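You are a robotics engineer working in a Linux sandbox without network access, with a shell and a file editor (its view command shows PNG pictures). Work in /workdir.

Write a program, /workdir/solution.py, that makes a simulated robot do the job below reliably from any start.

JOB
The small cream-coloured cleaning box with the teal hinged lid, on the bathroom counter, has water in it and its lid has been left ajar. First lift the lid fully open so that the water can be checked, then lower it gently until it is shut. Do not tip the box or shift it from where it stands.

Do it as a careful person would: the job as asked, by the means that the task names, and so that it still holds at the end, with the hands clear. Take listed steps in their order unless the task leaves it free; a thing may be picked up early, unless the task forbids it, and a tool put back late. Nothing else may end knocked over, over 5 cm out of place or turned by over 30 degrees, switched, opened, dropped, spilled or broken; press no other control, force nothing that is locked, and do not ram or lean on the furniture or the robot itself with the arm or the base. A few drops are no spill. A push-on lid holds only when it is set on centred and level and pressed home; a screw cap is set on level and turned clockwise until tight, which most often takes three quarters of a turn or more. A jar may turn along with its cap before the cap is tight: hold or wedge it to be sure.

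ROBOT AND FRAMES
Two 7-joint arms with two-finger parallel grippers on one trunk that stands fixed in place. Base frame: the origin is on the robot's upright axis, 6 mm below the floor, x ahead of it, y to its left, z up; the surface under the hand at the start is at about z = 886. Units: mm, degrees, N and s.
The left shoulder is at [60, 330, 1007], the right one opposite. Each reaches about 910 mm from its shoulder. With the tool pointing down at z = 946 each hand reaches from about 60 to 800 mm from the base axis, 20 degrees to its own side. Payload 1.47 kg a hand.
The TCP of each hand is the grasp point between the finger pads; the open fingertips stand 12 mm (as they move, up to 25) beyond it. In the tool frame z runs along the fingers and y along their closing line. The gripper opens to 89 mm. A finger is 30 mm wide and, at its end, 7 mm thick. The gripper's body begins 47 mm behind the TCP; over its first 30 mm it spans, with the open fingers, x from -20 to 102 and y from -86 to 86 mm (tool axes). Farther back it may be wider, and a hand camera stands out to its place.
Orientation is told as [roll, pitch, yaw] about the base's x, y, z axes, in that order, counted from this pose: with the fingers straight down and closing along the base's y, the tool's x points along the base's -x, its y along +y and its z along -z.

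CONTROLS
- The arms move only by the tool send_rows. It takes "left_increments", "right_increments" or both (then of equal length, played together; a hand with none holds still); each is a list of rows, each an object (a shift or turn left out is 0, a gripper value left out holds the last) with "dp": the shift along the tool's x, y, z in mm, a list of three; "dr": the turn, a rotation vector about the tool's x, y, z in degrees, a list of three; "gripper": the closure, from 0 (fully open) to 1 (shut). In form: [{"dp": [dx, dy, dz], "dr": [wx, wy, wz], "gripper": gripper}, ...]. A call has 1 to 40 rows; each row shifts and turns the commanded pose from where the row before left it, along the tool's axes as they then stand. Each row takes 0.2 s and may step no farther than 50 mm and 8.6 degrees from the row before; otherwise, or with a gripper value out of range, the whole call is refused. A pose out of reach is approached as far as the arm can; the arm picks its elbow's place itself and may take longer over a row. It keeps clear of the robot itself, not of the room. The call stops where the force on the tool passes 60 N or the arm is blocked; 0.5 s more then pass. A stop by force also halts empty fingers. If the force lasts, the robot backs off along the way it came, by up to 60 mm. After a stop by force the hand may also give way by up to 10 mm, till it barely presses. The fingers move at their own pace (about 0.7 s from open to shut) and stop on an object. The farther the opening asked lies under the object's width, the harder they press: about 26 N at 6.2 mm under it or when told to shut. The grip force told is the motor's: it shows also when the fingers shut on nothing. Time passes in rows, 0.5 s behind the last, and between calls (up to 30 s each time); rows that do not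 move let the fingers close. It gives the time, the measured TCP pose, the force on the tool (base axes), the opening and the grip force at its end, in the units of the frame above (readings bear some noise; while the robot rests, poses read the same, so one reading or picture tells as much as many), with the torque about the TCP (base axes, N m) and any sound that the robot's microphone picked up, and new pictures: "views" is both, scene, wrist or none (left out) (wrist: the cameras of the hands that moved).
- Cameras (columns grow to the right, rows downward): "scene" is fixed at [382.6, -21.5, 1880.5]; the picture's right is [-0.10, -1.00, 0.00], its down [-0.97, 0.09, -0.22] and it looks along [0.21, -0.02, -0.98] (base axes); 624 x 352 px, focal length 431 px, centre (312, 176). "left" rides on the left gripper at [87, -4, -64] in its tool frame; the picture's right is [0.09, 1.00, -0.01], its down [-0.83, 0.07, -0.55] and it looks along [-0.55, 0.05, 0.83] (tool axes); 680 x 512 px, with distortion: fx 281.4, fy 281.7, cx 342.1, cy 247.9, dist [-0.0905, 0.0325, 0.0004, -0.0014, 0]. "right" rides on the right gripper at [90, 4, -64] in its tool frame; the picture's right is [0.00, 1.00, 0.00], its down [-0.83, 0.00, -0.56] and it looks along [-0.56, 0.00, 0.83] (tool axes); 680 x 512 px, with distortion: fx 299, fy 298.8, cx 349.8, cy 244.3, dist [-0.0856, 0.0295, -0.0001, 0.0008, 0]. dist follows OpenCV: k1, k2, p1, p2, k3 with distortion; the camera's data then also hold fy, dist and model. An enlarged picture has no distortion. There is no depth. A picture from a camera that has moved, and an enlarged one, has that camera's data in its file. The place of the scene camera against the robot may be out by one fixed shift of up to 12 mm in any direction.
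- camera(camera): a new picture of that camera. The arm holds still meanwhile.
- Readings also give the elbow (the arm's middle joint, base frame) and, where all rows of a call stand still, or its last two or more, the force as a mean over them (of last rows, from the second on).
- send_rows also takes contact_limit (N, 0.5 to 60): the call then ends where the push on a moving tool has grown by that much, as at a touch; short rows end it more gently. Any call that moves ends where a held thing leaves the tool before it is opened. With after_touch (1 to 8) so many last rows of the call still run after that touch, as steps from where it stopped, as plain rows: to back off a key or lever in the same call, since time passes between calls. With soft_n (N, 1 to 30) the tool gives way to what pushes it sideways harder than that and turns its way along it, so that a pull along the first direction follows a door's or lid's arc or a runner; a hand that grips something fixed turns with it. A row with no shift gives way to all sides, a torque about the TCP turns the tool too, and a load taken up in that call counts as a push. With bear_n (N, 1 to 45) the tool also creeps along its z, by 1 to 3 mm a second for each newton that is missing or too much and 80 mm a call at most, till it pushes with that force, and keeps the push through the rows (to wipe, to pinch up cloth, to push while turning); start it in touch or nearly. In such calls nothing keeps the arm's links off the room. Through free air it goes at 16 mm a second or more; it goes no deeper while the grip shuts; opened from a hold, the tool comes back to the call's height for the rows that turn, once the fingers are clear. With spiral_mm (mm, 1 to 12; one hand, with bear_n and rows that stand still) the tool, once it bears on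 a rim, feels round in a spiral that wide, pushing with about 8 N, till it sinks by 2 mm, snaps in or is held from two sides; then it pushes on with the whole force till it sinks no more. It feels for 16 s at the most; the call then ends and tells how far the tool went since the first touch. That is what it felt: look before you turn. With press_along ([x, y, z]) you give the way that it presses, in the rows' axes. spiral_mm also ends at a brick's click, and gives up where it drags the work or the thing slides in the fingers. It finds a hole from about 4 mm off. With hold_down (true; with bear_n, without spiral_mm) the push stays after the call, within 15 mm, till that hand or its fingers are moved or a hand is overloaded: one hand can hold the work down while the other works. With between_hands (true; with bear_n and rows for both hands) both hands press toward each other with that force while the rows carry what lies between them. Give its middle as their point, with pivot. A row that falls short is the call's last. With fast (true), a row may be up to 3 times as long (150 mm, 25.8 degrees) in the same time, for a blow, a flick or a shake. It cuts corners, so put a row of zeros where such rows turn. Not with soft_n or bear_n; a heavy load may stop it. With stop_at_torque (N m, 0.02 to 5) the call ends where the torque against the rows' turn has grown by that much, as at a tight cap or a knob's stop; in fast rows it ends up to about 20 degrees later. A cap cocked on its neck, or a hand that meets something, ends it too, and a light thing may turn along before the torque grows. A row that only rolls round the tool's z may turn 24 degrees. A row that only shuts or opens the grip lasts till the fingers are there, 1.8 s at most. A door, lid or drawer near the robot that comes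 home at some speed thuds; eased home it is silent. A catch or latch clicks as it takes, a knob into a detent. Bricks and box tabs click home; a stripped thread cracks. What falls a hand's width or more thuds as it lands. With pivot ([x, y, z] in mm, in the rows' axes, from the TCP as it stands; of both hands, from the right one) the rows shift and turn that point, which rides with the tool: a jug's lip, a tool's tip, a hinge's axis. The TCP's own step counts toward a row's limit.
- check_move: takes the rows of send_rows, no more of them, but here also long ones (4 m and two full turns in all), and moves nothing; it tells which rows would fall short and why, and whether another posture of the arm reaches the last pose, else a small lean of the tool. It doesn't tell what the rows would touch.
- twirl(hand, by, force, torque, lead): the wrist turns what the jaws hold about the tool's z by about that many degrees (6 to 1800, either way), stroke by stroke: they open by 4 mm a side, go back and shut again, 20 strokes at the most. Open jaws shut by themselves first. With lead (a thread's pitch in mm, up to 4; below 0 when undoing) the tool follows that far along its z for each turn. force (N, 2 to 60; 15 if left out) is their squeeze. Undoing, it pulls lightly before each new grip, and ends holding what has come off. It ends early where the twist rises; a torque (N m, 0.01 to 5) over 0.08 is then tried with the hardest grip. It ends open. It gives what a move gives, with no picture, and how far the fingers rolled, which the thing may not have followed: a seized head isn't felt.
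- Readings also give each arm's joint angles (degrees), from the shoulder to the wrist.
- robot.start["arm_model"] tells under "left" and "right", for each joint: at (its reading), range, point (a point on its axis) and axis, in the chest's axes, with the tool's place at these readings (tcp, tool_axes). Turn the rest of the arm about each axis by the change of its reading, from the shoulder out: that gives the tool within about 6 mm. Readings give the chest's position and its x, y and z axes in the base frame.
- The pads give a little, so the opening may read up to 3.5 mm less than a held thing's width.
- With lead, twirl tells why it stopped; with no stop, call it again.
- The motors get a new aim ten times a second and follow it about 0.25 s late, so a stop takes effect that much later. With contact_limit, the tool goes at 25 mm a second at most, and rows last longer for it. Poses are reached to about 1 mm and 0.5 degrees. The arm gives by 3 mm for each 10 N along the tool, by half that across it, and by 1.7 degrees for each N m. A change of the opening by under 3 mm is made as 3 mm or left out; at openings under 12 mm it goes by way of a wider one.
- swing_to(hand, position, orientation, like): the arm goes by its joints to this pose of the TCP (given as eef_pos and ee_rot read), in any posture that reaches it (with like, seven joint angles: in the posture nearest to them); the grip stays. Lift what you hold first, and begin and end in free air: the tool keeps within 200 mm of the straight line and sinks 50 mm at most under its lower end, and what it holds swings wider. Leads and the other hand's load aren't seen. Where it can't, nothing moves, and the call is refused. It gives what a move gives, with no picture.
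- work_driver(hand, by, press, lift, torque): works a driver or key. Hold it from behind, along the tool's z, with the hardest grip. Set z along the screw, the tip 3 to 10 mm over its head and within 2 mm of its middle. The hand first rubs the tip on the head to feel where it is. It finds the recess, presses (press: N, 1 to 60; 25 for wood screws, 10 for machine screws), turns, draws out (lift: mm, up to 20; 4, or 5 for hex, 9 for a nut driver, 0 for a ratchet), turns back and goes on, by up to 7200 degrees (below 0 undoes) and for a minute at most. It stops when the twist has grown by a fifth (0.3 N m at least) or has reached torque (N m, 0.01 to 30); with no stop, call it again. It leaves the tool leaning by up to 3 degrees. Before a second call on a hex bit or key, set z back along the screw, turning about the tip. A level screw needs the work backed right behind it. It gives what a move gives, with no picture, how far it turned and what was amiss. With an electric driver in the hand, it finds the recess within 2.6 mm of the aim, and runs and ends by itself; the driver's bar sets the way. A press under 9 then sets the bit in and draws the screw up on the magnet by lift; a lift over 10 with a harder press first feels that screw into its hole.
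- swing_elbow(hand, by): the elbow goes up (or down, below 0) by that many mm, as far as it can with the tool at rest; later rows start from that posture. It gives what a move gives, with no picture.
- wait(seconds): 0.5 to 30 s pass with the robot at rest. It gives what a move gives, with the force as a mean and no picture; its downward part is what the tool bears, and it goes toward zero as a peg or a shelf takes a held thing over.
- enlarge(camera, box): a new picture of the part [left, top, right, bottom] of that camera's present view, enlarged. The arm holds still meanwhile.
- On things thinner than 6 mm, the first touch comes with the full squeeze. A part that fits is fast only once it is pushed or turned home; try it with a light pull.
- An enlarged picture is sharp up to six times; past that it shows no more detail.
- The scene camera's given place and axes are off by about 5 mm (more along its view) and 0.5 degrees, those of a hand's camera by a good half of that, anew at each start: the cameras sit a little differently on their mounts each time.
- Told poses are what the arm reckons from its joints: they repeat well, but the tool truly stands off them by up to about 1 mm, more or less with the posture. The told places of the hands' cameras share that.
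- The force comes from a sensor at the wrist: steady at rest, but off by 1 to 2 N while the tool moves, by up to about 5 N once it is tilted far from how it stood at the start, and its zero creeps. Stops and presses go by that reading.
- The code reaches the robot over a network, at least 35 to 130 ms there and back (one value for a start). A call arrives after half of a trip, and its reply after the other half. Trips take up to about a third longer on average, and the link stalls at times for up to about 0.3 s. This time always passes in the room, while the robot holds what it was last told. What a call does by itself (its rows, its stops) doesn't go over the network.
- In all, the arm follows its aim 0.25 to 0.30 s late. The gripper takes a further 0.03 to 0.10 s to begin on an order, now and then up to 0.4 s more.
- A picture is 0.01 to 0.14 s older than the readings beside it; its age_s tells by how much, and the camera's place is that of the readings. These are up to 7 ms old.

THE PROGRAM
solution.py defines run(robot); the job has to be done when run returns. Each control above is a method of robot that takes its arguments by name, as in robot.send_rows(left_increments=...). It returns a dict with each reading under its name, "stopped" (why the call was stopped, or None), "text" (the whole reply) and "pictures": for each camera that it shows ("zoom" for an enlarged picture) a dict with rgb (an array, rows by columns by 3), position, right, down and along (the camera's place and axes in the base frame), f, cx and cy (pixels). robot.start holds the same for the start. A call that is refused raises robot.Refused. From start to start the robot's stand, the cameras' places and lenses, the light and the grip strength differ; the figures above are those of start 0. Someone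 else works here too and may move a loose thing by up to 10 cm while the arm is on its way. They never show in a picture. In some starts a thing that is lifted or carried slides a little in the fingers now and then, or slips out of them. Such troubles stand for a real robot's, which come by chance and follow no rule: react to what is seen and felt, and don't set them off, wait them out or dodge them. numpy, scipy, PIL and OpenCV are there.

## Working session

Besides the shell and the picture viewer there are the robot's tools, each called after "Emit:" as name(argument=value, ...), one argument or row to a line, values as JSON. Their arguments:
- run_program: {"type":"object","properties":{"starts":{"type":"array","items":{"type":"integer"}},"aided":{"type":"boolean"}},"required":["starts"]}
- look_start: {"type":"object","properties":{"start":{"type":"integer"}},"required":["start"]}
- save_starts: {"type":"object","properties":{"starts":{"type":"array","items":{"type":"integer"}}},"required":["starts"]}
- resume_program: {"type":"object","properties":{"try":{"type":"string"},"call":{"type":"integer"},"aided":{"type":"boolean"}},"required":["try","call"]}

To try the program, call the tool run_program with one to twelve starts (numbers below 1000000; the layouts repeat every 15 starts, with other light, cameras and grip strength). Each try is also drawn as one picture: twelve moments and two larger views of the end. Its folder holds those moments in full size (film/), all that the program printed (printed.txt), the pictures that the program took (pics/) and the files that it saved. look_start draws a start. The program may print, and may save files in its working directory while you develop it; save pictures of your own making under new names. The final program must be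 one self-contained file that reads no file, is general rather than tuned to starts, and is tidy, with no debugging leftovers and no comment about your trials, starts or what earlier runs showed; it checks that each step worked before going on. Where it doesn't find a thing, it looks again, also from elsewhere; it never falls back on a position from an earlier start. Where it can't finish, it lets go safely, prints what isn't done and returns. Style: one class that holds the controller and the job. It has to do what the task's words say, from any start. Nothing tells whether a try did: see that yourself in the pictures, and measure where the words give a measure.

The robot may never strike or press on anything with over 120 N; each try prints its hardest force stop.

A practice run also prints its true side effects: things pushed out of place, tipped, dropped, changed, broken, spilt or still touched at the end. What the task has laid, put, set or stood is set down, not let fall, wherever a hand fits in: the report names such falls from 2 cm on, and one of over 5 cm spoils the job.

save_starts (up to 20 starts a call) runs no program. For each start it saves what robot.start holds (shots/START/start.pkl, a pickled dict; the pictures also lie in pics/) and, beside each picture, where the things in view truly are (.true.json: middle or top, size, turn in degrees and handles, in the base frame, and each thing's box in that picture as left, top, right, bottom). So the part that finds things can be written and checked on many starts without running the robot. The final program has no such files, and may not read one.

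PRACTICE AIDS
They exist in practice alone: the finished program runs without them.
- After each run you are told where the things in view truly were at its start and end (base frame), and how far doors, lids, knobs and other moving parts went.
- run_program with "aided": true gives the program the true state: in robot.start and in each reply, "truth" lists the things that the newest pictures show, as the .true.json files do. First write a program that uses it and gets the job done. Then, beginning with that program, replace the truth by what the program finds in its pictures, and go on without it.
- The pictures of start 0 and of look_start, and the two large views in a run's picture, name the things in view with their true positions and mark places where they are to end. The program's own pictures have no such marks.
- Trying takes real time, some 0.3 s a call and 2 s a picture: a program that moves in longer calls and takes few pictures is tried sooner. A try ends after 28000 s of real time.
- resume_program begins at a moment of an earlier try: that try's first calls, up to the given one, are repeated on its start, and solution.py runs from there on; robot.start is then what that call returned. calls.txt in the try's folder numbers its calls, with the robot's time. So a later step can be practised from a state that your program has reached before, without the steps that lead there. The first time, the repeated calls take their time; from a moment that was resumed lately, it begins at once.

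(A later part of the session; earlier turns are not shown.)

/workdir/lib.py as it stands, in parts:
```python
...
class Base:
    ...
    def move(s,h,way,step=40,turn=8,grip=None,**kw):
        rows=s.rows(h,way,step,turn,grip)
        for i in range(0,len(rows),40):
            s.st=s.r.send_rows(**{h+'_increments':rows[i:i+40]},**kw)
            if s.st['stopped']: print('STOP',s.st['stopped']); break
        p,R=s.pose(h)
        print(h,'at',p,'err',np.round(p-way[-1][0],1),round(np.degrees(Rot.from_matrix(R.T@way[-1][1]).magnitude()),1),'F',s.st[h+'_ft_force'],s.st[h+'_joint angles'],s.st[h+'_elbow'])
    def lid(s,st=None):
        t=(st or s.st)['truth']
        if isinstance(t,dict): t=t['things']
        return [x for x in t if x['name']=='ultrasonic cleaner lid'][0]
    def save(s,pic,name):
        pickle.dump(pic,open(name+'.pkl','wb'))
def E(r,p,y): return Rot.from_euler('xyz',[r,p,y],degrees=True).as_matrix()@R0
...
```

Emit:
save_starts(
  starts=[20,21,22,23,24,25,26,27,28,29,30,31,32,33,34,35,36,37,38,39],
)

```text
shots/20: start.pkl, pics/000_scene.true.json, pics/000_right.true.json, pics/000_left.true.json
shots/21: start.pkl, pics/000_scene.true.json, pics/000_right.true.json, pics/000_left.true.json
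shots/22: start.pkl, pics/000_scene.true.json, pics/000_right.true.json, pics/000_left.true.json
shots/23: start.pkl, pics/000_scene.true.json, pics/000_right.true.json, pics/000_left.true.json
shots/24: start.pkl, pics/000_scene.true.json, pics/000_right.true.json, pics/000_left.true.json
shots/25: start.pkl, pics/000_scene.true.json, pics/000_right.true.json, pics/000_left.true.json
shots/26: start.pkl, pics/000_scene.true.json, pics/000_right.true.json, pics/000_left.true.json
shots/27: start.pkl, pics/000_scene.true.json, pics/000_right.true.json, pics/000_left.true.json
shots/28: start.pkl, pics/000_scene.true.json, pics/000_right.true.json, pics/000_left.true.json
shots/29: start.pkl, pics/000_scene.true.json, pics/000_right.true.json, pics/000_left.true.json
shots/30: start.pkl, pics/000_scene.true.json, pics/000_right.true.json, pics/000_left.true.json
shots/31: start.pkl, pics/000_scene.true.json, pics/000_right.true.json, pics/000_left.true.json
shots/32: start.pkl, pics/000_scene.true.json, pics/000_right.true.json, pics/000_left.true.json
shots/33: start.pkl, pics/000_scene.true.json, pics/000_right.true.json, pics/000_left.true.json
shots/34: start.pkl, pics/000_scene.true.json, pics/000_right.true.json, pics/000_left.true.json
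shots/35: start.pkl, pics/000_scene.true.json, pics/000_right.true.json, pics/000_left.true.json
shots/36: start.pkl, pics/000_scene.true.json, pics/000_right.true.json, pics/000_left.true.json
shots/37: start.pkl, pics/000_scene.true.json, pics/000_right.true.json, pics/000_left.true.json
shots/38: start.pkl, pics/000_scene.true.json, pics/000_right.true.json, pics/000_left.true.json
shots/39: start.pkl, pics/000_scene.true.json, pics/000_right.true.json, pics/000_left.true.json
```

```bash
cd /workdir; cat > mont.py <<'E'
import sys,pickle
from PIL import Image
d=sys.argv[1]; ns=sys.argv[2:]
W=Image.new('RGB',(680*3,513*((len(ns)+2)//3)))
for k,n in enumerate(ns):
    a=pickle.load(open(f'{d}/{n}.pkl','rb'))['rgb']; im=Image.fromarray(a)
    W.paste(im.rotate(180) if a.shape[0]>400 else im,(680*(k%3),513*(k//3)))
W.save('m1.png')
E
python3 mont.py runs/003_start0 fingz handz ownz ledgez ledge2z hand
cat > lay.py <<'E'
import json,glob,numpy as np,os
from scipy.spatial.transform import Rotation as Rot
import collections
D=collections.defaultdict(list)
for s in sorted(map(int,os.listdir('/workdir/shots'))):
    T={}
    for f in glob.glob(f'/workdir/shots/{s}/pics/*.true.json'):
        for x in json.load(open(f))['things']: T[x['name']]=x
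    l=T['ultrasonic cleaner lid']; H=np.array(l['pivot']); a=np.arctan2(-l['axis'][0],l['axis'][1]); B=Rot.from_euler('z',a).as_matrix()
    print(s,H,round(np.degrees(a)),l['now'],round(np.linalg.norm(np.array(l['handles'][0])-H),1),T.get('ultrasonic cleaner',{}).get('size'),end=' | ')
    for n,x in T.items():
        c=x.get('centre') or x.get('top')
        D[n].append((s,np.round(B.T@(np.array(c)-H)),x.get('size'),np.array(x.get('foot_top_z',[np.nan]*2))-H[2]))
print()
for n,v in D.items():
    A=np.array([x[1] for x in v]); print(n,len(v),A.min(0),A.max(0),v[0][2],v[-1][2],v[0][3],[x[0] for x in v] if len(v)<6 else '')
E
python3 lay.py
```

```text
0 [690. -44. 997.] -2 25.0 131.3 None | 1 [717.   3. 985.] -2 25.0 131.7 [210.0, 177.0, 105.0] | 2 [696.  62. 995.] 1 25.0 131.6 [210.0, 177.0, 105.0] | 3 [765. -10. 999.] 1 25.0 131.6 None | 4 [715.  42. 982.] -2 25.0 131.7 [210.0, 177.0, 105.0] | 5 [703. -65. 997.] -5 25.0 131.1 [210.0, 177.0, 105.0] | 6 [760.  94. 997.] 5 25.0 130.7 None | 7 [755. 140. 984.] 6 25.0 130.8 None | 8 [723.  78. 985.] 6 25.0 131.0 [210.0, 177.0, 105.0] | 9 [690.  45. 988.] 1 25.0 131.6 [210.0, 177.0, 105.0] | 10 [726.  83. 986.] 4 25.0 131.0 None | 11 [700. 135. 990.] 7 25.0 131.4 None | 12 [720.  84. 996.] 4 25.0 130.9 None | 13 [716. 138. 988.] 6 25.0 131.3 None | 14 [706. 133. 982.] 7 25.0 130.5 [210.0, 177.0, 105.0] | 15 [690. -44. 997.] -2 25.0 131.3 [210.0, 177.0, 105.0] | 16 [717.   3. 985.] -2 25.0 131.7 None | 17 [696.  62. 995.] 1 25.0 131.6 [210.0, 177.0, 105.0] | 18 [765.  -9. 999.] 1 25.0 131.6 None | 19 [715.  42. 982.] -2 25.0 131.7 [210.0, 177.0, 105.0] | 20 [703. -65. 997.] -5 25.0 131.1 [210.0, 177.0, 105.0] | 21 [760.  94. 997.] 5 25.0 130.7 None | 22 [755. 140. 984.] 6 25.0 130.8 None | 23 [723.  78. 985.] 6 25.0 130.9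 [210.0, 177.0, 105.0] | 24 [690.  45. 988.] 1 25.0 131.6 None | 25 [726.  83. 986.] 4 25.0 131.0 [210.0, 177.0, 105.0] | 26 [700. 135. 990.] 7 25.0 131.4 None | 27 [720.  84. 996.] 4 25.0 130.9 None | 28 [716. 138. 988.] 6 25.0 131.3 None | 29 [706. 133. 982.] 7 25.0 130.5 None | 30 [690. -44. 997.] -2 25.0 131.3 [210.0, 177.0, 105.0] | 31 [717.   3. 985.] -2 25.0 131.7 [210.0, 177.0, 105.0] | 32 [696.  62. 995.] 1 25.0 131.6 None | 33 [765. -10. 999.] 1 25.0 131.6 None | 34 [715.  42. 982.] -2 25.0 131.7 None | 35 [703. -65. 997.] -5 25.0 131.1 [210.0, 177.0, 105.0] | 36 [760.  94. 997.] 5 25.0 130.7 None | 37 [755. 140. 984.] 6 25.0 130.8 None | 38 [723.  78. 985.] 6 25.0 131.0 None | 39 [690.  45. 988.] 1 25.0 131.6 [210.0, 177.0, 105.0] | 
ultrasonic cleaner lid 40 [-58.  -1.  24.] [-57.   1.  25.] None None [nan nan] 
dental retainer 31 [-253.   93. -107.] [-196.  165. -106.] [62.0, 45.0, 11.0] [62.0, 45.0, 11.0] [-112. -101.] 
ultrasonic cleaner start button 32 [-150.  -56.  -64.] [-148.  -54.  -64.] None None [nan nan] 
spectacles 38 [-272.  -54.  -91.] [-220.   18.  -90.] [138.0, 50.0, 41.0] [138.0, 50.0, 41.0] [-111.  -70.] 
silver bangle 27 [-245. -178. -107.] [-174. -146. -107.] [73.0, 74.0, 11.0] [73.0, 74.0, 11.0] [-113. -102.] 
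tablet 27 [-265. -323. -106.] [-168. -239. -104.] [13.0, 13.0, 6.0] [13.0, 13.0, 6.0] [-108. -103.] 
ultraviolet steriliser start button 22 [-134.  214.  -79.] [-131.  216.  -79.] None None [nan nan] 
pill dish 27 [-264. -319. -106.] [-182. -239. -105.] [63.0, 63.0, 11.0] [64.0, 64.0, 11.0] [-111. -100.] 
toothbrush 26 [-279.  256. -104.] [-180.  314. -102.] [173.0, 11.0, 16.0] [198.0, 13.0, 16.0] [-111.  -95.] 
facial steamer switch 25 [-132. -275.  -67.] [-129. -273.  -66.] None None [nan nan] 
ultraviolet steriliser plug 5 [ 47. 169.  44.] [ 48. 171.  44.] [35.0, 35.0, 51.0] [35.0, 35.0, 51.0] [26. 61.] [0, 2, 15, 23, 35]
ultrasonic cleaner plug 13 [  47. -141.   44.] [  48. -139.   44.] [35.0, 35.0, 51.0] [35.0, 35.0, 51.0] [26. 61.] 
steriliser lid 5 [-68. 299. -62.] [-66. 301. -61.] None None [nan nan] [0, 8, 15, 35, 38]
ultrasonic cleaner 17 [-88.  -1. -59.] [-87.  -0. -58.] [210.0, 177.0, 105.0] [210.0, 177.0, 105.0] [-111.   -6.] 
rinsing cup 18 [-263. -421.  -75.] [-170. -340.  -70.] [56.0, 53.0, 79.0] [57.0, 54.0, 74.0] [-111.  -31.] 
hand cream tube 3 [-229.  176.  -28.] [-229.  177.  -28.] [52.0, 36.0, 165.0] [52.0, 36.0, 165.0] [-111.   54.] [3, 18, 33]
facial steamer 14 [ -78. -261.  -26.] [ -75. -259.  -25.] [136.0, 172.0, 171.0] [136.0, 172.0, 171.0] [-111.   60.] 
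face mist spray pump 3 [-236.  215.   64.] [-236.  215.   64.] None None [nan nan] [7, 22, 37]
face mist spray 3 [-236.  215.  -36.] [-236.  215.  -36.] [30.0, 30.0, 151.0] [30.0, 30.0, 151.0] [-111.   40.] [7, 22, 37]
styling gel tube 1 [ 118. -188.  187.] [ 118. -188.  187.] [53.0, 37.0, 146.0] [53.0, 37.0, 146.0] [114. 260.] [9]
ultraviolet steriliser 1 [-85. 300. -89.] [-85. 300. -89.] [240.0, 130.0, 44.0] [240.0, 130.0, 44.0] [-111.  -67.] [15]
```

View /workdir/m1.png

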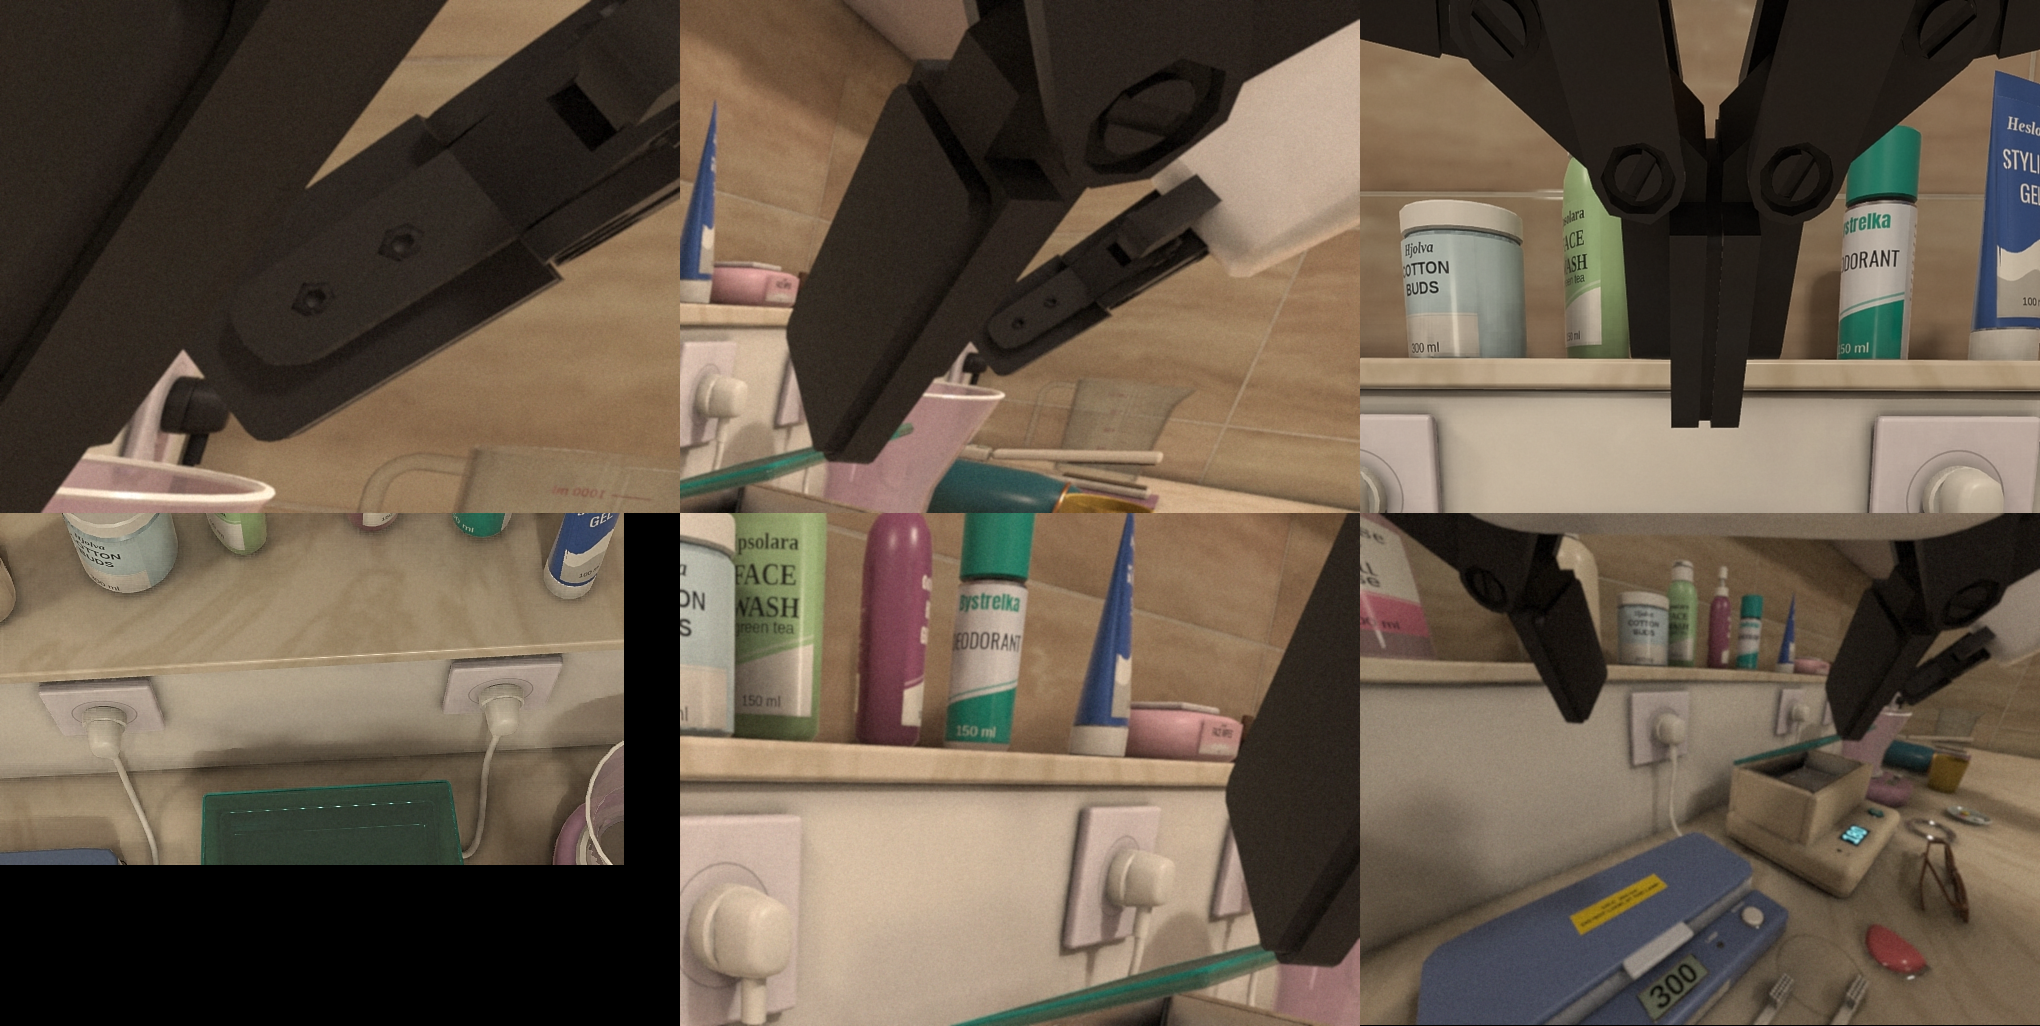

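```bash
cd /workdir; cat > tri2.py <<'E'
from lib import *
P={n:pickle.load(open(f'runs/003_start0/{n}.pkl','rb')) for n in ['fingz','handz','ownz','ledgez','ledge2z']}
off={'fingz':(0,0),'handz':(680,0),'ownz':(1360,0),'ledgez':(0,513),'ledge2z':(680,513)}
def ray(n,u,v):
    p=P[n]; u-=off[n][0]; v-=off[n][1]
    if n!='ledgez': u=679-u; v=p['rgb'].shape[0]-1-v
    d=p['along']+p['right']*(u-p['cx'])/p['f']+p['down']*(v-p['cy'])/p['f']
    return p['position'],d/np.linalg.norm(d)
H=np.array([690,-44,997.]); a=np.arctan2(-0.04,1); B=Rot.from_euler('z',a).as_matrix()
for n,u,v in [('ledgez',20,669),('ledgez',600,639),('ledgez',130,594),('ledgez',243,557),('ledgez',568,600),('ledge2z',700,738),('ledge2z',1200,762)]:
    o,d=ray(n,u,v); t=(1111-o[2])/d[2]; print(n,np.round(B.T@(o+t*d-H),1))
p,R=P['fingz']['tcp']
for n,u,v in [('fingz',257,438),('fingz',280,440),('fingz',560,280),('fingz',185,350),('fingz',420,115),('fingz',305,188),('handz',1240,277),('handz',1360,225),('handz',1170,165)]:
    o,d=ray(n,u,v); o=R.T@(o-p); d=R.T@d; t=(4-o[1])/d[1]; print(n,np.round(o+t*d,1))
o,d=ray('ownz',1705,427); o=R.T@(o-p); d=R.T@d; print(o,d,o+d*(15-o[0])/d[0],o+d*(11-o[0])/d[0])
E
python3 tri2.py
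cat > e3.py <<'E'
def run(robot):
    s=Base(robot)
    L=s.lid(); print(L)
    H=np.array(L['pivot']); yaw=np.degrees(np.arctan2(-L['axis'][0],L['axis'][1])); B=Rot.from_euler('z',yaw,degrees=True).as_matrix()
    h='left' if H[1]>0 else 'right'; o='right' if h=='left' else 'left'; sg=1 if h=='left' else -1
    def pose(tip,p,side=0):
        R=E(0,p-90,yaw); return H+B@np.array([tip[0],0,tip[1]])-25*R[:,2]-side*15*R[:,0],R
    def onlid(th,r,n):
        t=np.radians(th); return (-r*np.cos(t)+n*np.sin(t), r*np.sin(t)+n*np.cos(t))
    def rep(tag):
        s.st=robot.send_rows(**{h+'_increments':[{}]*3},views='wrist')
        try:
            l=s.lid(); t=(l['now'],l['handles'][0],l['pivot'])
        except Exception: t=None
        p,R=s.pose(h)
        print('   ##',tag,t,s.st[h+'_mean force'],s.st[h+'_ft_torque'],np.round(B.T@(p-H),1),[k for k in s.st if 'sound' in k])
    s.move(o,[(np.array([300,-sg*330,1260.]),E(0,0,0))])
    s.move(h,[(np.array([400,sg*80,1200.]),E(0,-30,0)),pose((-150,70),45,-1)],grip=1)
    rep('above')
    s.move(h,[pose((-140,40),45,-1),pose((-114,32),45,-1)],step=8)
    rep('under')
    for th in [20,25,30,35,40,45,50,60,70,80,85,90,92,94,95,96,97]:
        s.move(h,[pose(onlid(th,112,-4),45,-1)],step=4)
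        rep(th)
E
cat lib.py e3.py > solution.py
```

```text
ledgez [ 62.  210.2 114. ]
ledgez [  62.  -206.4  114. ]
ledgez [116.3 130.5 114. ]
ledgez [141.3  47.4 114. ]
ledgez [  93.8 -186.5  114. ]
ledge2z [-790.6  781.5  114. ]
ledge2z [-478.4  933.6  114. ]
fingz [19.2  4.  22.1]
fingz [21.4  4.  19.9]
fingz [ 22.   4. -18.]
fingz [ 0.4  4.  22.5]
fingz [-10.3   4.  -18. ]
fingz [-10.9   4.   -2.4]
handz [ 33.6   4.  -50.1]
handz [ 37.8   4.  -77.1]
handz [-14.3   4.  -56. ]
[ 90.10816235   3.4374923  -62.30058366] [-0.67323195 -0.04650295  0.73796763] [15.         -1.7505431  20.02972279] [11.         -2.02683985 24.41434912]
```

Emit:
run_program(
  starts=[0],
  aided=true,
)

```text
start 0: the program ran to its end; ended at 51 s after 39 calls; force stops 0; side effects: the hand isn't clear of sonic bath lid; picture: runs/005_start0/film.png
truly, at the start (base frame, mm): ultrasonic cleaner lid middle [632.0, -42.0, 1021.0], turned to 25.0 degrees (shut 0.0, open 98.0); dental retainer middle [472.0, 101.0, 890.0], turned -13.0 degrees; ultrasonic cleaner start button middle [539.0, -93.0, 933.0], slid to -0.0 (shut 0.0, open 3.0); spectacles middle [452.0, -42.0, 906.0], turned -79.0 degrees; silver bangle middle [469.0, -202.0, 890.0], turned -6.0 degrees; tablet middle [409.0, -310.0, 892.0], turned -151.0 degrees; ultraviolet steriliser start button middle [567.0, 176.0, 918.0], slid to -0.0 (shut 0.0, open 3.0); tablet middle [434.0, -301.0, 892.0], turned -43.0 degrees; pill dish middle [425.0, -310.0, 891.0], turned -43.0 degrees; toothbrush middle [487.0, 234.0, 894.0], turned -95.0 degrees; tablet middle [429.0, -325.0, 892.0], turned 65.0 degrees; facial steamer switch middle [548.0, -312.0, 930.0], slid to 0.0 (shut 0.0, open 12.0);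 toothbrush middle [522.0, 273.0, 894.0], turned -90.0 degrees; ultraviolet steriliser plug middle [745.0, 124.0, 1041.0], turned -92.0 degrees; ultrasonic cleaner plug middle [732.0, -186.0, 1041.0], turned -92.0 degrees; steriliser lid middle [635.0, 258.0, 935.0], turned to -0.0 degrees (shut 0.0, open 100.0)
truly, at the end (base frame, mm): ultrasonic cleaner lid middle [696.0, -44.0, 1059.0], turned to 97.6 degrees (shut 0.0, open 98.0); ultrasonic cleaner plug middle [732.0, -186.0, 1041.0], turned -92.0 degrees; ultraviolet steriliser plug middle [745.0, 124.0, 1041.0], turned -92.0 degrees; face wash bottle middle [857.0, 5.0, 1183.0], turned -150.0 degrees; ultrasonic cleaner middle [603.0, -40.0, 938.0], turned -92.0 degrees; heat guard spray middle [862.0, -96.0, 1181.0], turned -53.0 degrees; cotton buds jar middle [848.0, 85.0, 1153.0], turned -122.0 degrees; deodorant can middle [851.0, -176.0, 1175.0], turned -148.0 degrees; ultrasonic cleaner start button middle [539.0, -93.0, 933.0], slid to -0.0 (shut 0.0, open 3.0); cotton buds jar lid middle [848.0, 85.0, 1193.0], turned -122.0 degrees; styling gel tube middle [793.0, -234.0, 1185.0], turned -65.0 degrees; ultrasonic cleaner cord middle [698.0, -181.0, 929.0]; ultraviolet steriliser cord middle [707.0, 122.0, 927.0]; deodorant can cap middle [851.0, -176.0, 1231.0], turned -148.0 degrees; hand lotion pump bottle middle [823.0, 197.0, 1179.0], turned -150.0 degrees; spectacles middle [452.0, -42.0, 906.0], turned -79.0 degrees
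truly, parts that move: ultrasonic cleaner lid turns from 0 (shut) to 98 (open) degrees: 25 at the start, 25 to 97.6 on the way, 97.6 at the end; ultrasonic cleaner start button slides from 0 (shut) to 3 (open) mm: -0 at the start, -0 to -0 on the way, -0 at the end; ultraviolet steriliser start button slides from 0 (shut) to 3 (open) mm: -0 at the start, -0 to -0 on the way, -0 at the end; facial steamer switch slides from 0 (shut) to 12 (open) mm: 0 at the start, 0 to 0 on the way, 0 at the end; steriliser lid turns from 0 (shut) to 100 (open) degrees: -0 at the start, -0 to -0 on the way, -0 at the end
] [-88.   -0.2 102.1] []
right at [ 619.8  -40.8 1107.7] err [ 0.1  0.4 -0.2] 0.4 F [-1.2, -0.7, 0.8] [51.8, 4.7, -19.7, 105.0, -37.7, 37.8, -121.8] [119.1, -283.0, 1294.8]
   ## 70 (70.3, [644.0, -42.0, 1119.0], [690.0, -44.0, 997.0]) [-0.7, -0.85, 0.85] [0.11, 0.0, 0.11] [-70.6   0.5 110.5] []
right at [ 638.2  -42.2 1114.2] err [-0.2 -0.3  0.5] 0.2 F [-0.8, -1.0, 1.0] [50.5, 7.6, -19.8, 100.9, -35.1, 38.2, -124.6] [129.9, -274.0, 1291.0]
   ## 80 (80.3, [666.0, -43.0, 1125.0], [690.0, -44.0, 997.0]) [-0.72, -0.92, 0.9] [0.1, 0.02, 0.1] [-5.21e+01 -1.00e-01  1.17e+02] []
right at [ 648.4  -42.8 1115.1] err [ 0.4 -0.5 -0.2] 0.1 F [-0.8, -0.8, 0.8] [49.5, 9.3, -19.8, 98.9, -33.5, 37.8, -126.3] [135.9, -268.0, 1288.1]
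   ## 85 (85.7, [678.0, -44.0, 1127.0], [690.0, -44.0, 997.0]) [-0.71, -0.87, 0.87] [0.1, 0.01, 0.1] [-41.6  -0.5 117.9] []
right at [ 658.1  -42.3 1116.2] err [0.4 0.4 0.1] 0.1 F [-1.2, -0.8, 1.0] [48.6, 11.0, -19.7, 96.8, -32.0, 37.8, -127.8] [142.1, -263.0, 1284.9]
   ## 90 (90.5, [689.0, -44.0, 1128.0], [690.0, -44.0, 997.0]) [-0.89, -0.87, 0.95] [0.11, 0.02, 0.11] [-3.190e+01  1.000e-01  1.193e+02] []
right at [ 661.2  -43.2 1116.5] err [-0.4 -0.3  0.4] 0.4 F [-0.9, -0.9, 1.0] [48.2, 11.3, -19.7, 96.5, -31.3, 37.3, -128.2] [144.2, -263.0, 1285.0]
   ## 92 (92.1, [693.0, -44.0, 1128.0], [690.0, -44.0, 997.0]) [-0.61, -0.88, 0.92] [0.09, 0.01, 0.09] [-28.9  -0.2 119.4] []
right at [ 666.   -42.4 1115.5] err [ 0.4  0.6 -0.6] 0.1 F [-1.1, -0.6, 1.0] [47.9, 12.4, -19.6, 95.3, -31.0, 37.6, -128.8] [148.1, -259.1, 1283.0]
   ## 94 (94.5, [698.0, -44.0, 1127.0], [690.0, -44.0, 997.0]) [-0.68, -0.86, 0.92] [0.08, 0.04, 0.08] [-24.1   0.5 118.8] []
right at [ 667.   -43.4 1115.7] err [-0.5 -0.3 -0.3] 0.1 F [-1.1, -0.7, 0.7] [47.7, 12.4, -19.6, 95.2, -30.8, 37.5, -129.1] [147.8, -259.1, 1282.0]
   ## 95 (95.1, [700.0, -45.0, 1127.0], [690.0, -44.0, 997.0]) [-0.93, -1.0, 0.89] [0.11, 0.01, 0.11] [-22.9  -0.5 118.9] []
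right at [ 669.7  -43.  1116.9] err [0.2 0.2 1. ] 0.4 F [-1.1, -0.9, 0.6] [51.4, 13.3, -24.0, 94.6, -28.5, 37.2, -130.1] [148.0, -254.1, 1281.1]
   ## 96 (96.4, [703.0, -45.0, 1127.0], [690.0, -44.0, 997.0]) [-0.68, -0.8, 0.83] [0.09, 0.0, 0.1] [-20.3   0.4 119.7] []
right at [ 672.   -42.5 1115.7] err [ 0.6  0.8 -0. ] 0.4 F [-0.9, -0.7, 1.1] [51.1, 13.7, -23.9, 94.2, -28.3, 37.0, -130.3] [149.8, -253.1, 1280.2]
   ## 97 (97.6, [705.0, -45.0, 1127.0], [690.0, -44.0, 997.0]) [-0.75, -0.87, 0.98] [0.09, 0.01, 0.09] [-17.9   0.7 118.6] []
```

```bash
cd /workdir; grep '##' runs/005_start0/printed.txt; tail -3 runs/005_start0/calls.txt
```

```text
   ## above (25.0, [570.0, -39.0, 1050.0], [690.0, -44.0, 997.0]) [-0.58, -1.0, 1.09] [0.09, 0.06, 0.1] [-178.7    0.4   77. ] []
   ## under (25.0, [570.0, -39.0, 1050.0], [690.0, -44.0, 997.0]) [-0.73, -0.88, 1.08] [0.1, 0.07, 0.09] [-142.1   -0.6   39.7] []
   ## 20 (25.0, [570.0, -39.0, 1050.0], [690.0, -44.0, 997.0]) [-0.7, -0.79, 0.97] [0.08, -0.03, 0.08] [-134.8    0.3   41.7] []
   ## 25 (28.2, [574.0, -39.0, 1057.0], [690.0, -44.0, 997.0]) [-0.86, -1.01, 0.84] [0.11, 0.02, 0.11] [-131.7    0.3   50.3] []
   ## 30 (32.9, [579.0, -40.0, 1066.0], [690.0, -44.0, 997.0]) [-0.59, -0.92, 0.82] [0.09, 0.03, 0.09] [-126.9   -0.4   59.9] []
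   ## 35 (36.6, [584.0, -40.0, 1073.0], [690.0, -44.0, 997.0]) [-0.72, -0.95, 0.78] [0.08, 0.04, 0.08] [-122.3   -0.3   67.9] []
   ## 40 (40.8, [590.0, -40.0, 1081.0], [690.0, -44.0, 997.0]) [-0.69, -0.84, 0.94] [0.07, 0.03, 0.08] [-1.173e+02  1.000e-01  7.610e+01] []
   ## 45 (45.5, [597.0, -40.0, 1089.0], [690.0, -44.0, 997.0]) [-0.74, -0.76, 0.87] [0.08, 0.04, 0.08] [-110.3    0.6   83.5] []
   ## 50 (50.8, [606.0, -41.0, 1097.0], [690.0, -44.0, 997.0]) [-0.74, -0.98, 0.85] [0.09, 0.0, 0.09] [-102.6   -0.5   90.1] []
   ## 60 (60.5, [624.0, -41.0, 1110.0], [690.0, -44.0, 997.0]) [-0.84, -0.94, 0.71] [0.1, 0.01, 0.1] [-88.   -0.2 102.1] []
   ## 70 (70.3, [644.0, -42.0, 1119.0], [690.0, -44.0, 997.0]) [-0.7, -0.85, 0.85] [0.11, 0.0, 0.11] [-70.6   0.5 110.5] []
   ## 80 (80.3, [666.0, -43.0, 1125.0], [690.0, -44.0, 997.0]) [-0.72, -0.92, 0.9] [0.1, 0.02, 0.1] [-5.21e+01 -1.00e-01  1.17e+02] []
   ## 85 (85.7, [678.0, -44.0, 1127.0], [690.0, -44.0, 997.0]) [-0.71, -0.87, 0.87] [0.1, 0.01, 0.1] [-41.6  -0.5 117.9] []
   ## 90 (90.5, [689.0, -44.0, 1128.0], [690.0, -44.0, 997.0]) [-0.89, -0.87, 0.95] [0.11, 0.02, 0.11] [-3.190e+01  1.000e-01  1.193e+02] []
   ## 92 (92.1, [693.0, -44.0, 1128.0], [690.0, -44.0, 997.0]) [-0.61, -0.88, 0.92] [0.09, 0.01, 0.09] [-28.9  -0.2 119.4] []
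   ## 94 (94.5, [698.0, -44.0, 1127.0], [690.0, -44.0, 997.0]) [-0.68, -0.86, 0.92] [0.08, 0.04, 0.08] [-24.1   0.5 118.8] []
   ## 95 (95.1, [700.0, -45.0, 1127.0], [690.0, -44.0, 997.0]) [-0.93, -1.0, 0.89] [0.11, 0.01, 0.11] [-22.9  -0.5 118.9] []
   ## 96 (96.4, [703.0, -45.0, 1127.0], [690.0, -44.0, 997.0]) [-0.68, -0.8, 0.83] [0.09, 0.0, 0.1] [-20.3   0.4 119.7] []
   ## 97 (97.6, [705.0, -45.0, 1127.0], [690.0, -44.0, 997.0]) [-0.75, -0.87, 0.98] [0.09, 0.01, 0.09] [-17.9   0.7 118.6] []
37 49.0 s send_rows
38 49.9 s send_rows
39 51.1 s send_rows
```

View /workdir/runs/005_start0/film.png

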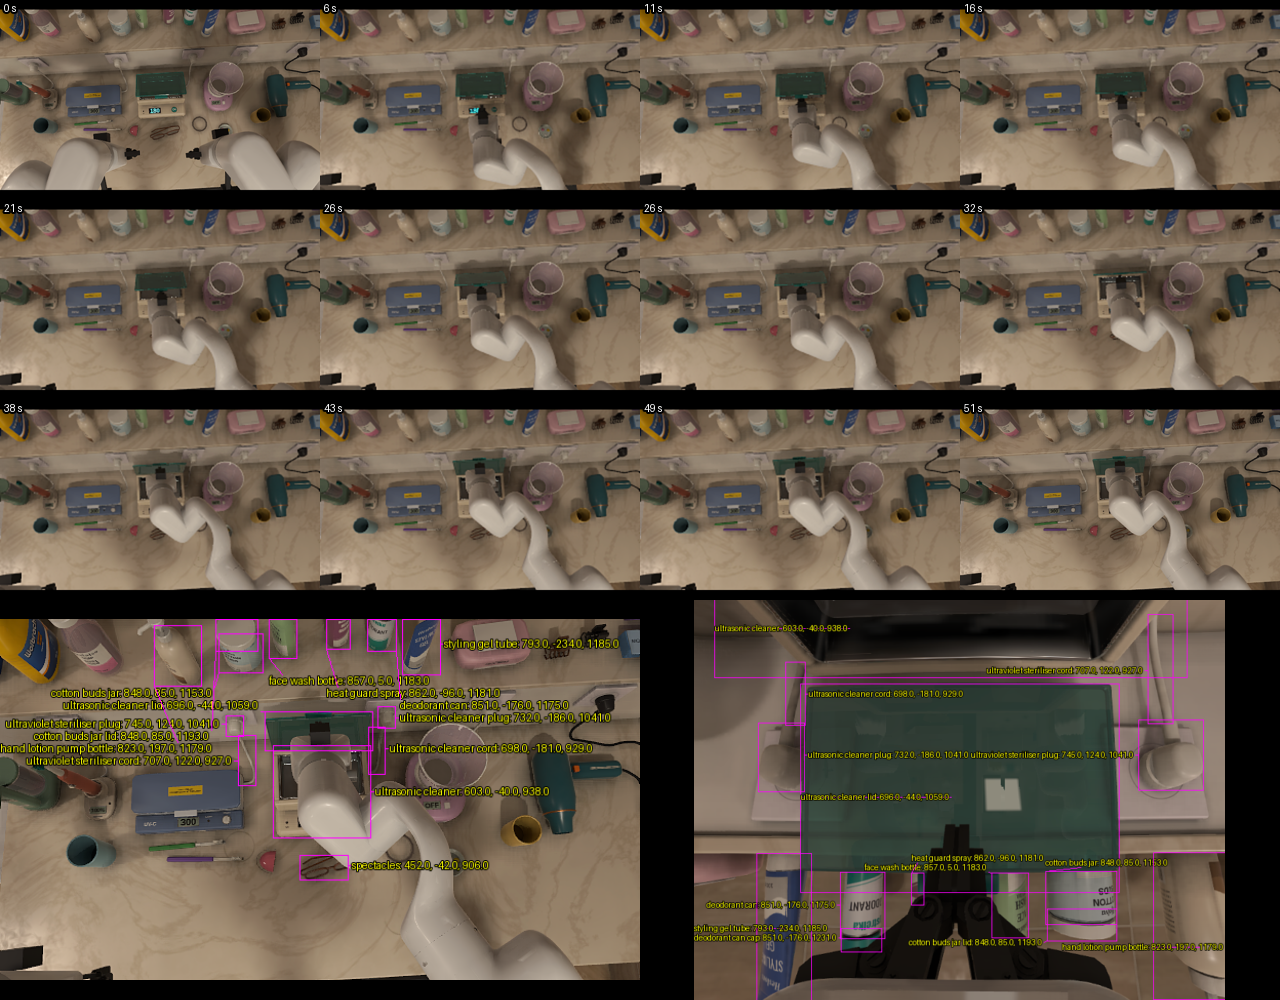

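```bash
cd /workdir; cat > e4.py <<'E'
def run(robot):
    s=Base(robot)
    H=np.array([690.,-44,997]); yaw=np.degrees(np.arctan2(-0.04,1)); B=Rot.from_euler('z',yaw,degrees=True).as_matrix()
    h='right'
    def pose(tip,p,side=0):
        R=E(0,p-90,yaw); return H+B@np.array([tip[0],0,tip[1]])-25*R[:,2]-side*15*R[:,0],R
    def onlid(th,r,n):
        t=np.radians(th); return np.array((-r*np.cos(t)+n*np.sin(t), r*np.sin(t)+n*np.cos(t)))
    def rep(tag):
        s.st=robot.send_rows(**{h+'_increments':[{}]*3},views='wrist')
        try:
            l=s.lid(); t=(l['now'],l['handles'][0],l['pivot'])
        except Exception: t=None
        bx=[(x['centre'],x['tilt'],x['foot_top_z']) for x in s.st['truth'] if x['name']=='ultrasonic cleaner']
        p,R=s.pose(h)
        print('   ##',tag,t,bx,s.st[h+'_mean force'],np.round(B.T@(p-H),1).tolist(),[k for k in s.st if 'sound' in k])
    for th in [98,98.5,99,99.5,100,101,102,104,90]:
        s.move(h,[pose(onlid(th,112,-4),45,-1)],step=4)
        rep(th)
    # over the tab
    s.move(h,[pose((-30,100),45,1),pose((-30,150),45,1),pose((35,150),45,1),pose((43,120),45,1)],step=8)
    rep('behind')
    def hook(th,d,p=45):
        return pose(onlid(th,136,0)+d*np.array([np.cos(np.radians(p)),-np.sin(np.radians(p))]),p,1)
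    for th in [100,98,96,94,90,80,70,60,50,45]:
        s.move(h,[hook(th,22)],step=4); rep(th)
    for th in [40,30,20,15,10,6,4,2,1,0,-.5,-1,-1.5,10]:
        s.move(h,[pose(onlid(th,113,0),45,1)],step=3); rep(th)
        if 'sound' in s.st['text']: print(s.st['text'])
E
cat lib.py e4.py > solution.py
```

```text
(no output)
```

Emit:
resume_program(
  try="005_start0",
  call=39,
  aided=true,
)

```text
start 0: the program ran to its end; ended at 142 s after 68 calls; force stops 0; side effects: the hand isn't clear of sonic bath lid; picture: runs/006_start0/film.png
truly, at the start (base frame, mm): ultrasonic cleaner lid middle [632.0, -42.0, 1021.0], turned to 25.0 degrees (shut 0.0, open 98.0); dental retainer middle [472.0, 101.0, 890.0], turned -13.0 degrees; ultrasonic cleaner start button middle [539.0, -93.0, 933.0], slid to -0.0 (shut 0.0, open 3.0); spectacles middle [452.0, -42.0, 906.0], turned -79.0 degrees; silver bangle middle [469.0, -202.0, 890.0], turned -6.0 degrees; tablet middle [409.0, -310.0, 892.0], turned -151.0 degrees; ultraviolet steriliser start button middle [567.0, 176.0, 918.0], slid to -0.0 (shut 0.0, open 3.0); tablet middle [434.0, -301.0, 892.0], turned -43.0 degrees; pill dish middle [425.0, -310.0, 891.0], turned -43.0 degrees; toothbrush middle [487.0, 234.0, 894.0], turned -95.0 degrees; tablet middle [429.0, -325.0, 892.0], turned 65.0 degrees; facial steamer switch middle [548.0, -312.0, 930.0], slid to 0.0 (shut 0.0, open 12.0); toothbrush middle [522.0, 273.0, 894.0], turned -90.0 degrees; ultraviolet steriliser plug middle [745.0, 124.0, 1041.0], turned -92.0 degrees; ultrasonic cleaner plug middle [732.0, -186.0, 1041.0], turned -92.0 degrees; steriliser lid middle [635.0, 258.0, 935.0], turned to -0.0 degrees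 (shut 0.0, open 100.0)
truly, at the end (base frame, mm): ultrasonic cleaner lid middle [628.0, -42.0, 995.0], turned to -0.0 degrees (shut 0.0, open 98.0); ultrasonic cleaner start button middle [539.0, -93.0, 933.0], slid to -0.0 (shut 0.0, open 3.0); ultrasonic cleaner middle [603.0, -41.0, 938.0], turned -92.0 degrees; spectacles middle [452.0, -42.0, 906.0], turned -79.0 degrees; ultrasonic cleaner plug middle [732.0, -186.0, 1041.0], turned -92.0 degrees; ultrasonic cleaner cord middle [698.0, -181.0, 929.0]; dental retainer middle [472.0, 101.0, 890.0], turned -13.0 degrees; ultraviolet steriliser plug middle [745.0, 124.0, 1041.0], turned -92.0 degrees; ultraviolet steriliser cord middle [707.0, 122.0, 927.0]; silver bangle middle [469.0, -202.0, 890.0], turned -6.0 degrees; ultraviolet steriliser start button middle [567.0, 176.0, 918.0], slid to -0.0 (shut 0.0, open 3.0); facial steamer middle [602.0, -301.0, 971.0], turned -92.0 degrees; facial steamer switch middle [548.0, -312.0, 930.0], slid to 0.0 (shut 0.0, open 12.0); steriliser lid middle [635.0, 258.0, 935.0], turned to -0.0 degrees (shut 0.0, open 100.0); face wash bottle middle [857.0, 5.0, 1183.0], turned -150.0 degrees; styling gel tube middle [793.0, -234.0, 1185.0], turned -65.0 degrees
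truly, parts that move: ultrasonic cleaner lid turns from 0 (shut) to 98 (open) degrees: 25 at the start, 0 to 98 on the way, -0 at the end; ultrasonic cleaner start button slides from 0 (shut) to 3 (open) mm: -0 at the start, -0 to -0 on the way, -0 at the end; ultraviolet steriliser start button slides from 0 (shut) to 3 (open) mm: -0 at the start, -0 to -0 on the way, -0 at the end; facial steamer switch slides from 0 (shut) to 12 (open) mm: 0 at the start, 0 to 0 on the way, 0 at the end; steriliser lid turns from 0 (shut) to 100 (open) degrees: -0 at the start, -0 to -0 on the way, -0 at the end; hand lotion pump bottle pump slides from 0 (shut) to 12 (open) mm: -0 at the start, -0 to -0 on the way, -0 at the end
690.0, -44.0, 997.0]) [([603.0, -41.0, 938.0], 0, [886.0, 991.0])] [-0.67, -0.8, 0.94] [-119.1, 0.2, 40.6] []
right at [ 569.9  -39.7 1032.1] err [-0.4 -0.5 -1.1] 0.2 F [-0.4, -0.8, 1.0] [52.9, 0.7, -17.8, 119.6, -52.4, 32.8, -104.0] [105.2, -296.9, 1299.0]
   ## 4 (3.1, [559.0, -39.0, 1002.0], [690.0, -44.0, 997.0]) [([603.0, -41.0, 938.0], 0, [886.0, 991.0])] [-0.71, -0.89, 1.08] [-120.2, -0.5, 35.4] []
right at [ 570.3  -39.  1028.9] err [ 0.2  0.2 -0.3] 0.2 F [-0.7, -0.9, 0.9] [52.8, 1.0, -17.8, 119.6, -52.7, 32.5, -103.5] [106.0, -295.8, 1298.8]
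   ## 2 (1.5, [559.0, -39.0, 998.0], [690.0, -44.0, 997.0]) [([603.0, -41.0, 938.0], 0, [886.0, 991.0])] [-0.75, -0.94, 0.94] [-119.8, 0.2, 32.1] []
right at [ 570.   -39.2 1026.9] err [-0.   0.  -0.4] 0.2 F [-0.5, -1.0, 1.0] [52.8, 1.2, -17.8, 119.8, -52.9, 32.3, -103.1] [107.0, -294.9, 1299.0]
   ## 1 (0.5, [559.0, -39.0, 996.0], [690.0, -44.0, 997.0]) [([603.0, -41.0, 938.0], 0, [886.0, 991.0])] [-0.71, -0.93, 1.01] [-120.0, 0.0, 30.1] []
right at [ 569.9  -39.2 1026. ] err [-0.1  0.   0.7] 0.5 F [-0.7, -0.9, 0.9] [52.6, 0.9, -18.0, 120.3, -53.1, 31.2, -103.1] [106.0, -296.0, 1299.2]
   ## 0 (0.0, [559.0, -39.0, 995.0], [690.0, -44.0, 997.0]) [([603.0, -41.0, 938.0], 0, [886.0, 991.0])] [-0.73, -0.89, 0.92] [-120.3, 0.1, 29.1] []
right at [ 570.   -38.8 1025.7] err [-0.   0.4  1.4] 0.2 F [-0.9, -1.5, 4.0] [52.7, 1.2, -17.8, 119.9, -53.4, 32.0, -102.6] [107.1, -294.9, 1298.9]
   ## -0.5 (-0.0, [559.0, -39.0, 995.0], [690.0, -44.0, 997.0]) [([603.0, -41.0, 938.0], 0, [886.0, 991.0])] [-0.74, -1.24, 3.77] [-120.1, 0.4, 28.7] []
right at [ 569.9  -38.9 1025.7] err [-0.1  0.3  2.4] 0.3 F [-1.2, -0.8, 6.3] [52.7, 1.2, -17.8, 120.1, -53.8, 31.8, -102.3] [107.1, -294.9, 1298.9]
   ## -1 (-0.0, [559.0, -39.0, 995.0], [690.0, -44.0, 997.0]) [([603.0, -41.0, 938.0], 0, [886.0, 991.0])] [-1.17, -0.88, 6.3] [-120.2, 0.3, 28.7] []
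right at [ 570.   -39.  1025.6] err [-0.1  0.2  3.3] 0.6 F [-1.9, -1.4, 9.9] [52.4, 1.0, -17.9, 120.3, -53.2, 31.0, -103.2] [106.0, -296.1, 1299.0]
   ## -1.5 (-0.0, [559.0, -39.0, 995.0], [690.0, -44.0, 997.0]) [([603.0, -41.0, 938.0], 0, [886.0, 991.0])] [-1.84, -1.49, 9.77] [-120.1, 0.2, 28.6] []
right at [ 571.8  -39.7 1037.9] err [ 0.1 -0.4 -7. ] 0.5 F [-0.5, -1.0, 1.0] [52.4, 0.6, -17.4, 118.7, -50.4, 33.4, -106.1] [105.0, -297.0, 1298.9]
   ## 10 (-0.0, [559.0, -39.0, 995.0], [690.0, -44.0, 997.0]) [([603.0, -41.0, 938.0], 0, [886.0, 991.0])] [-0.73, -0.85, 0.89] [-118.3, -0.4, 40.7] []
```

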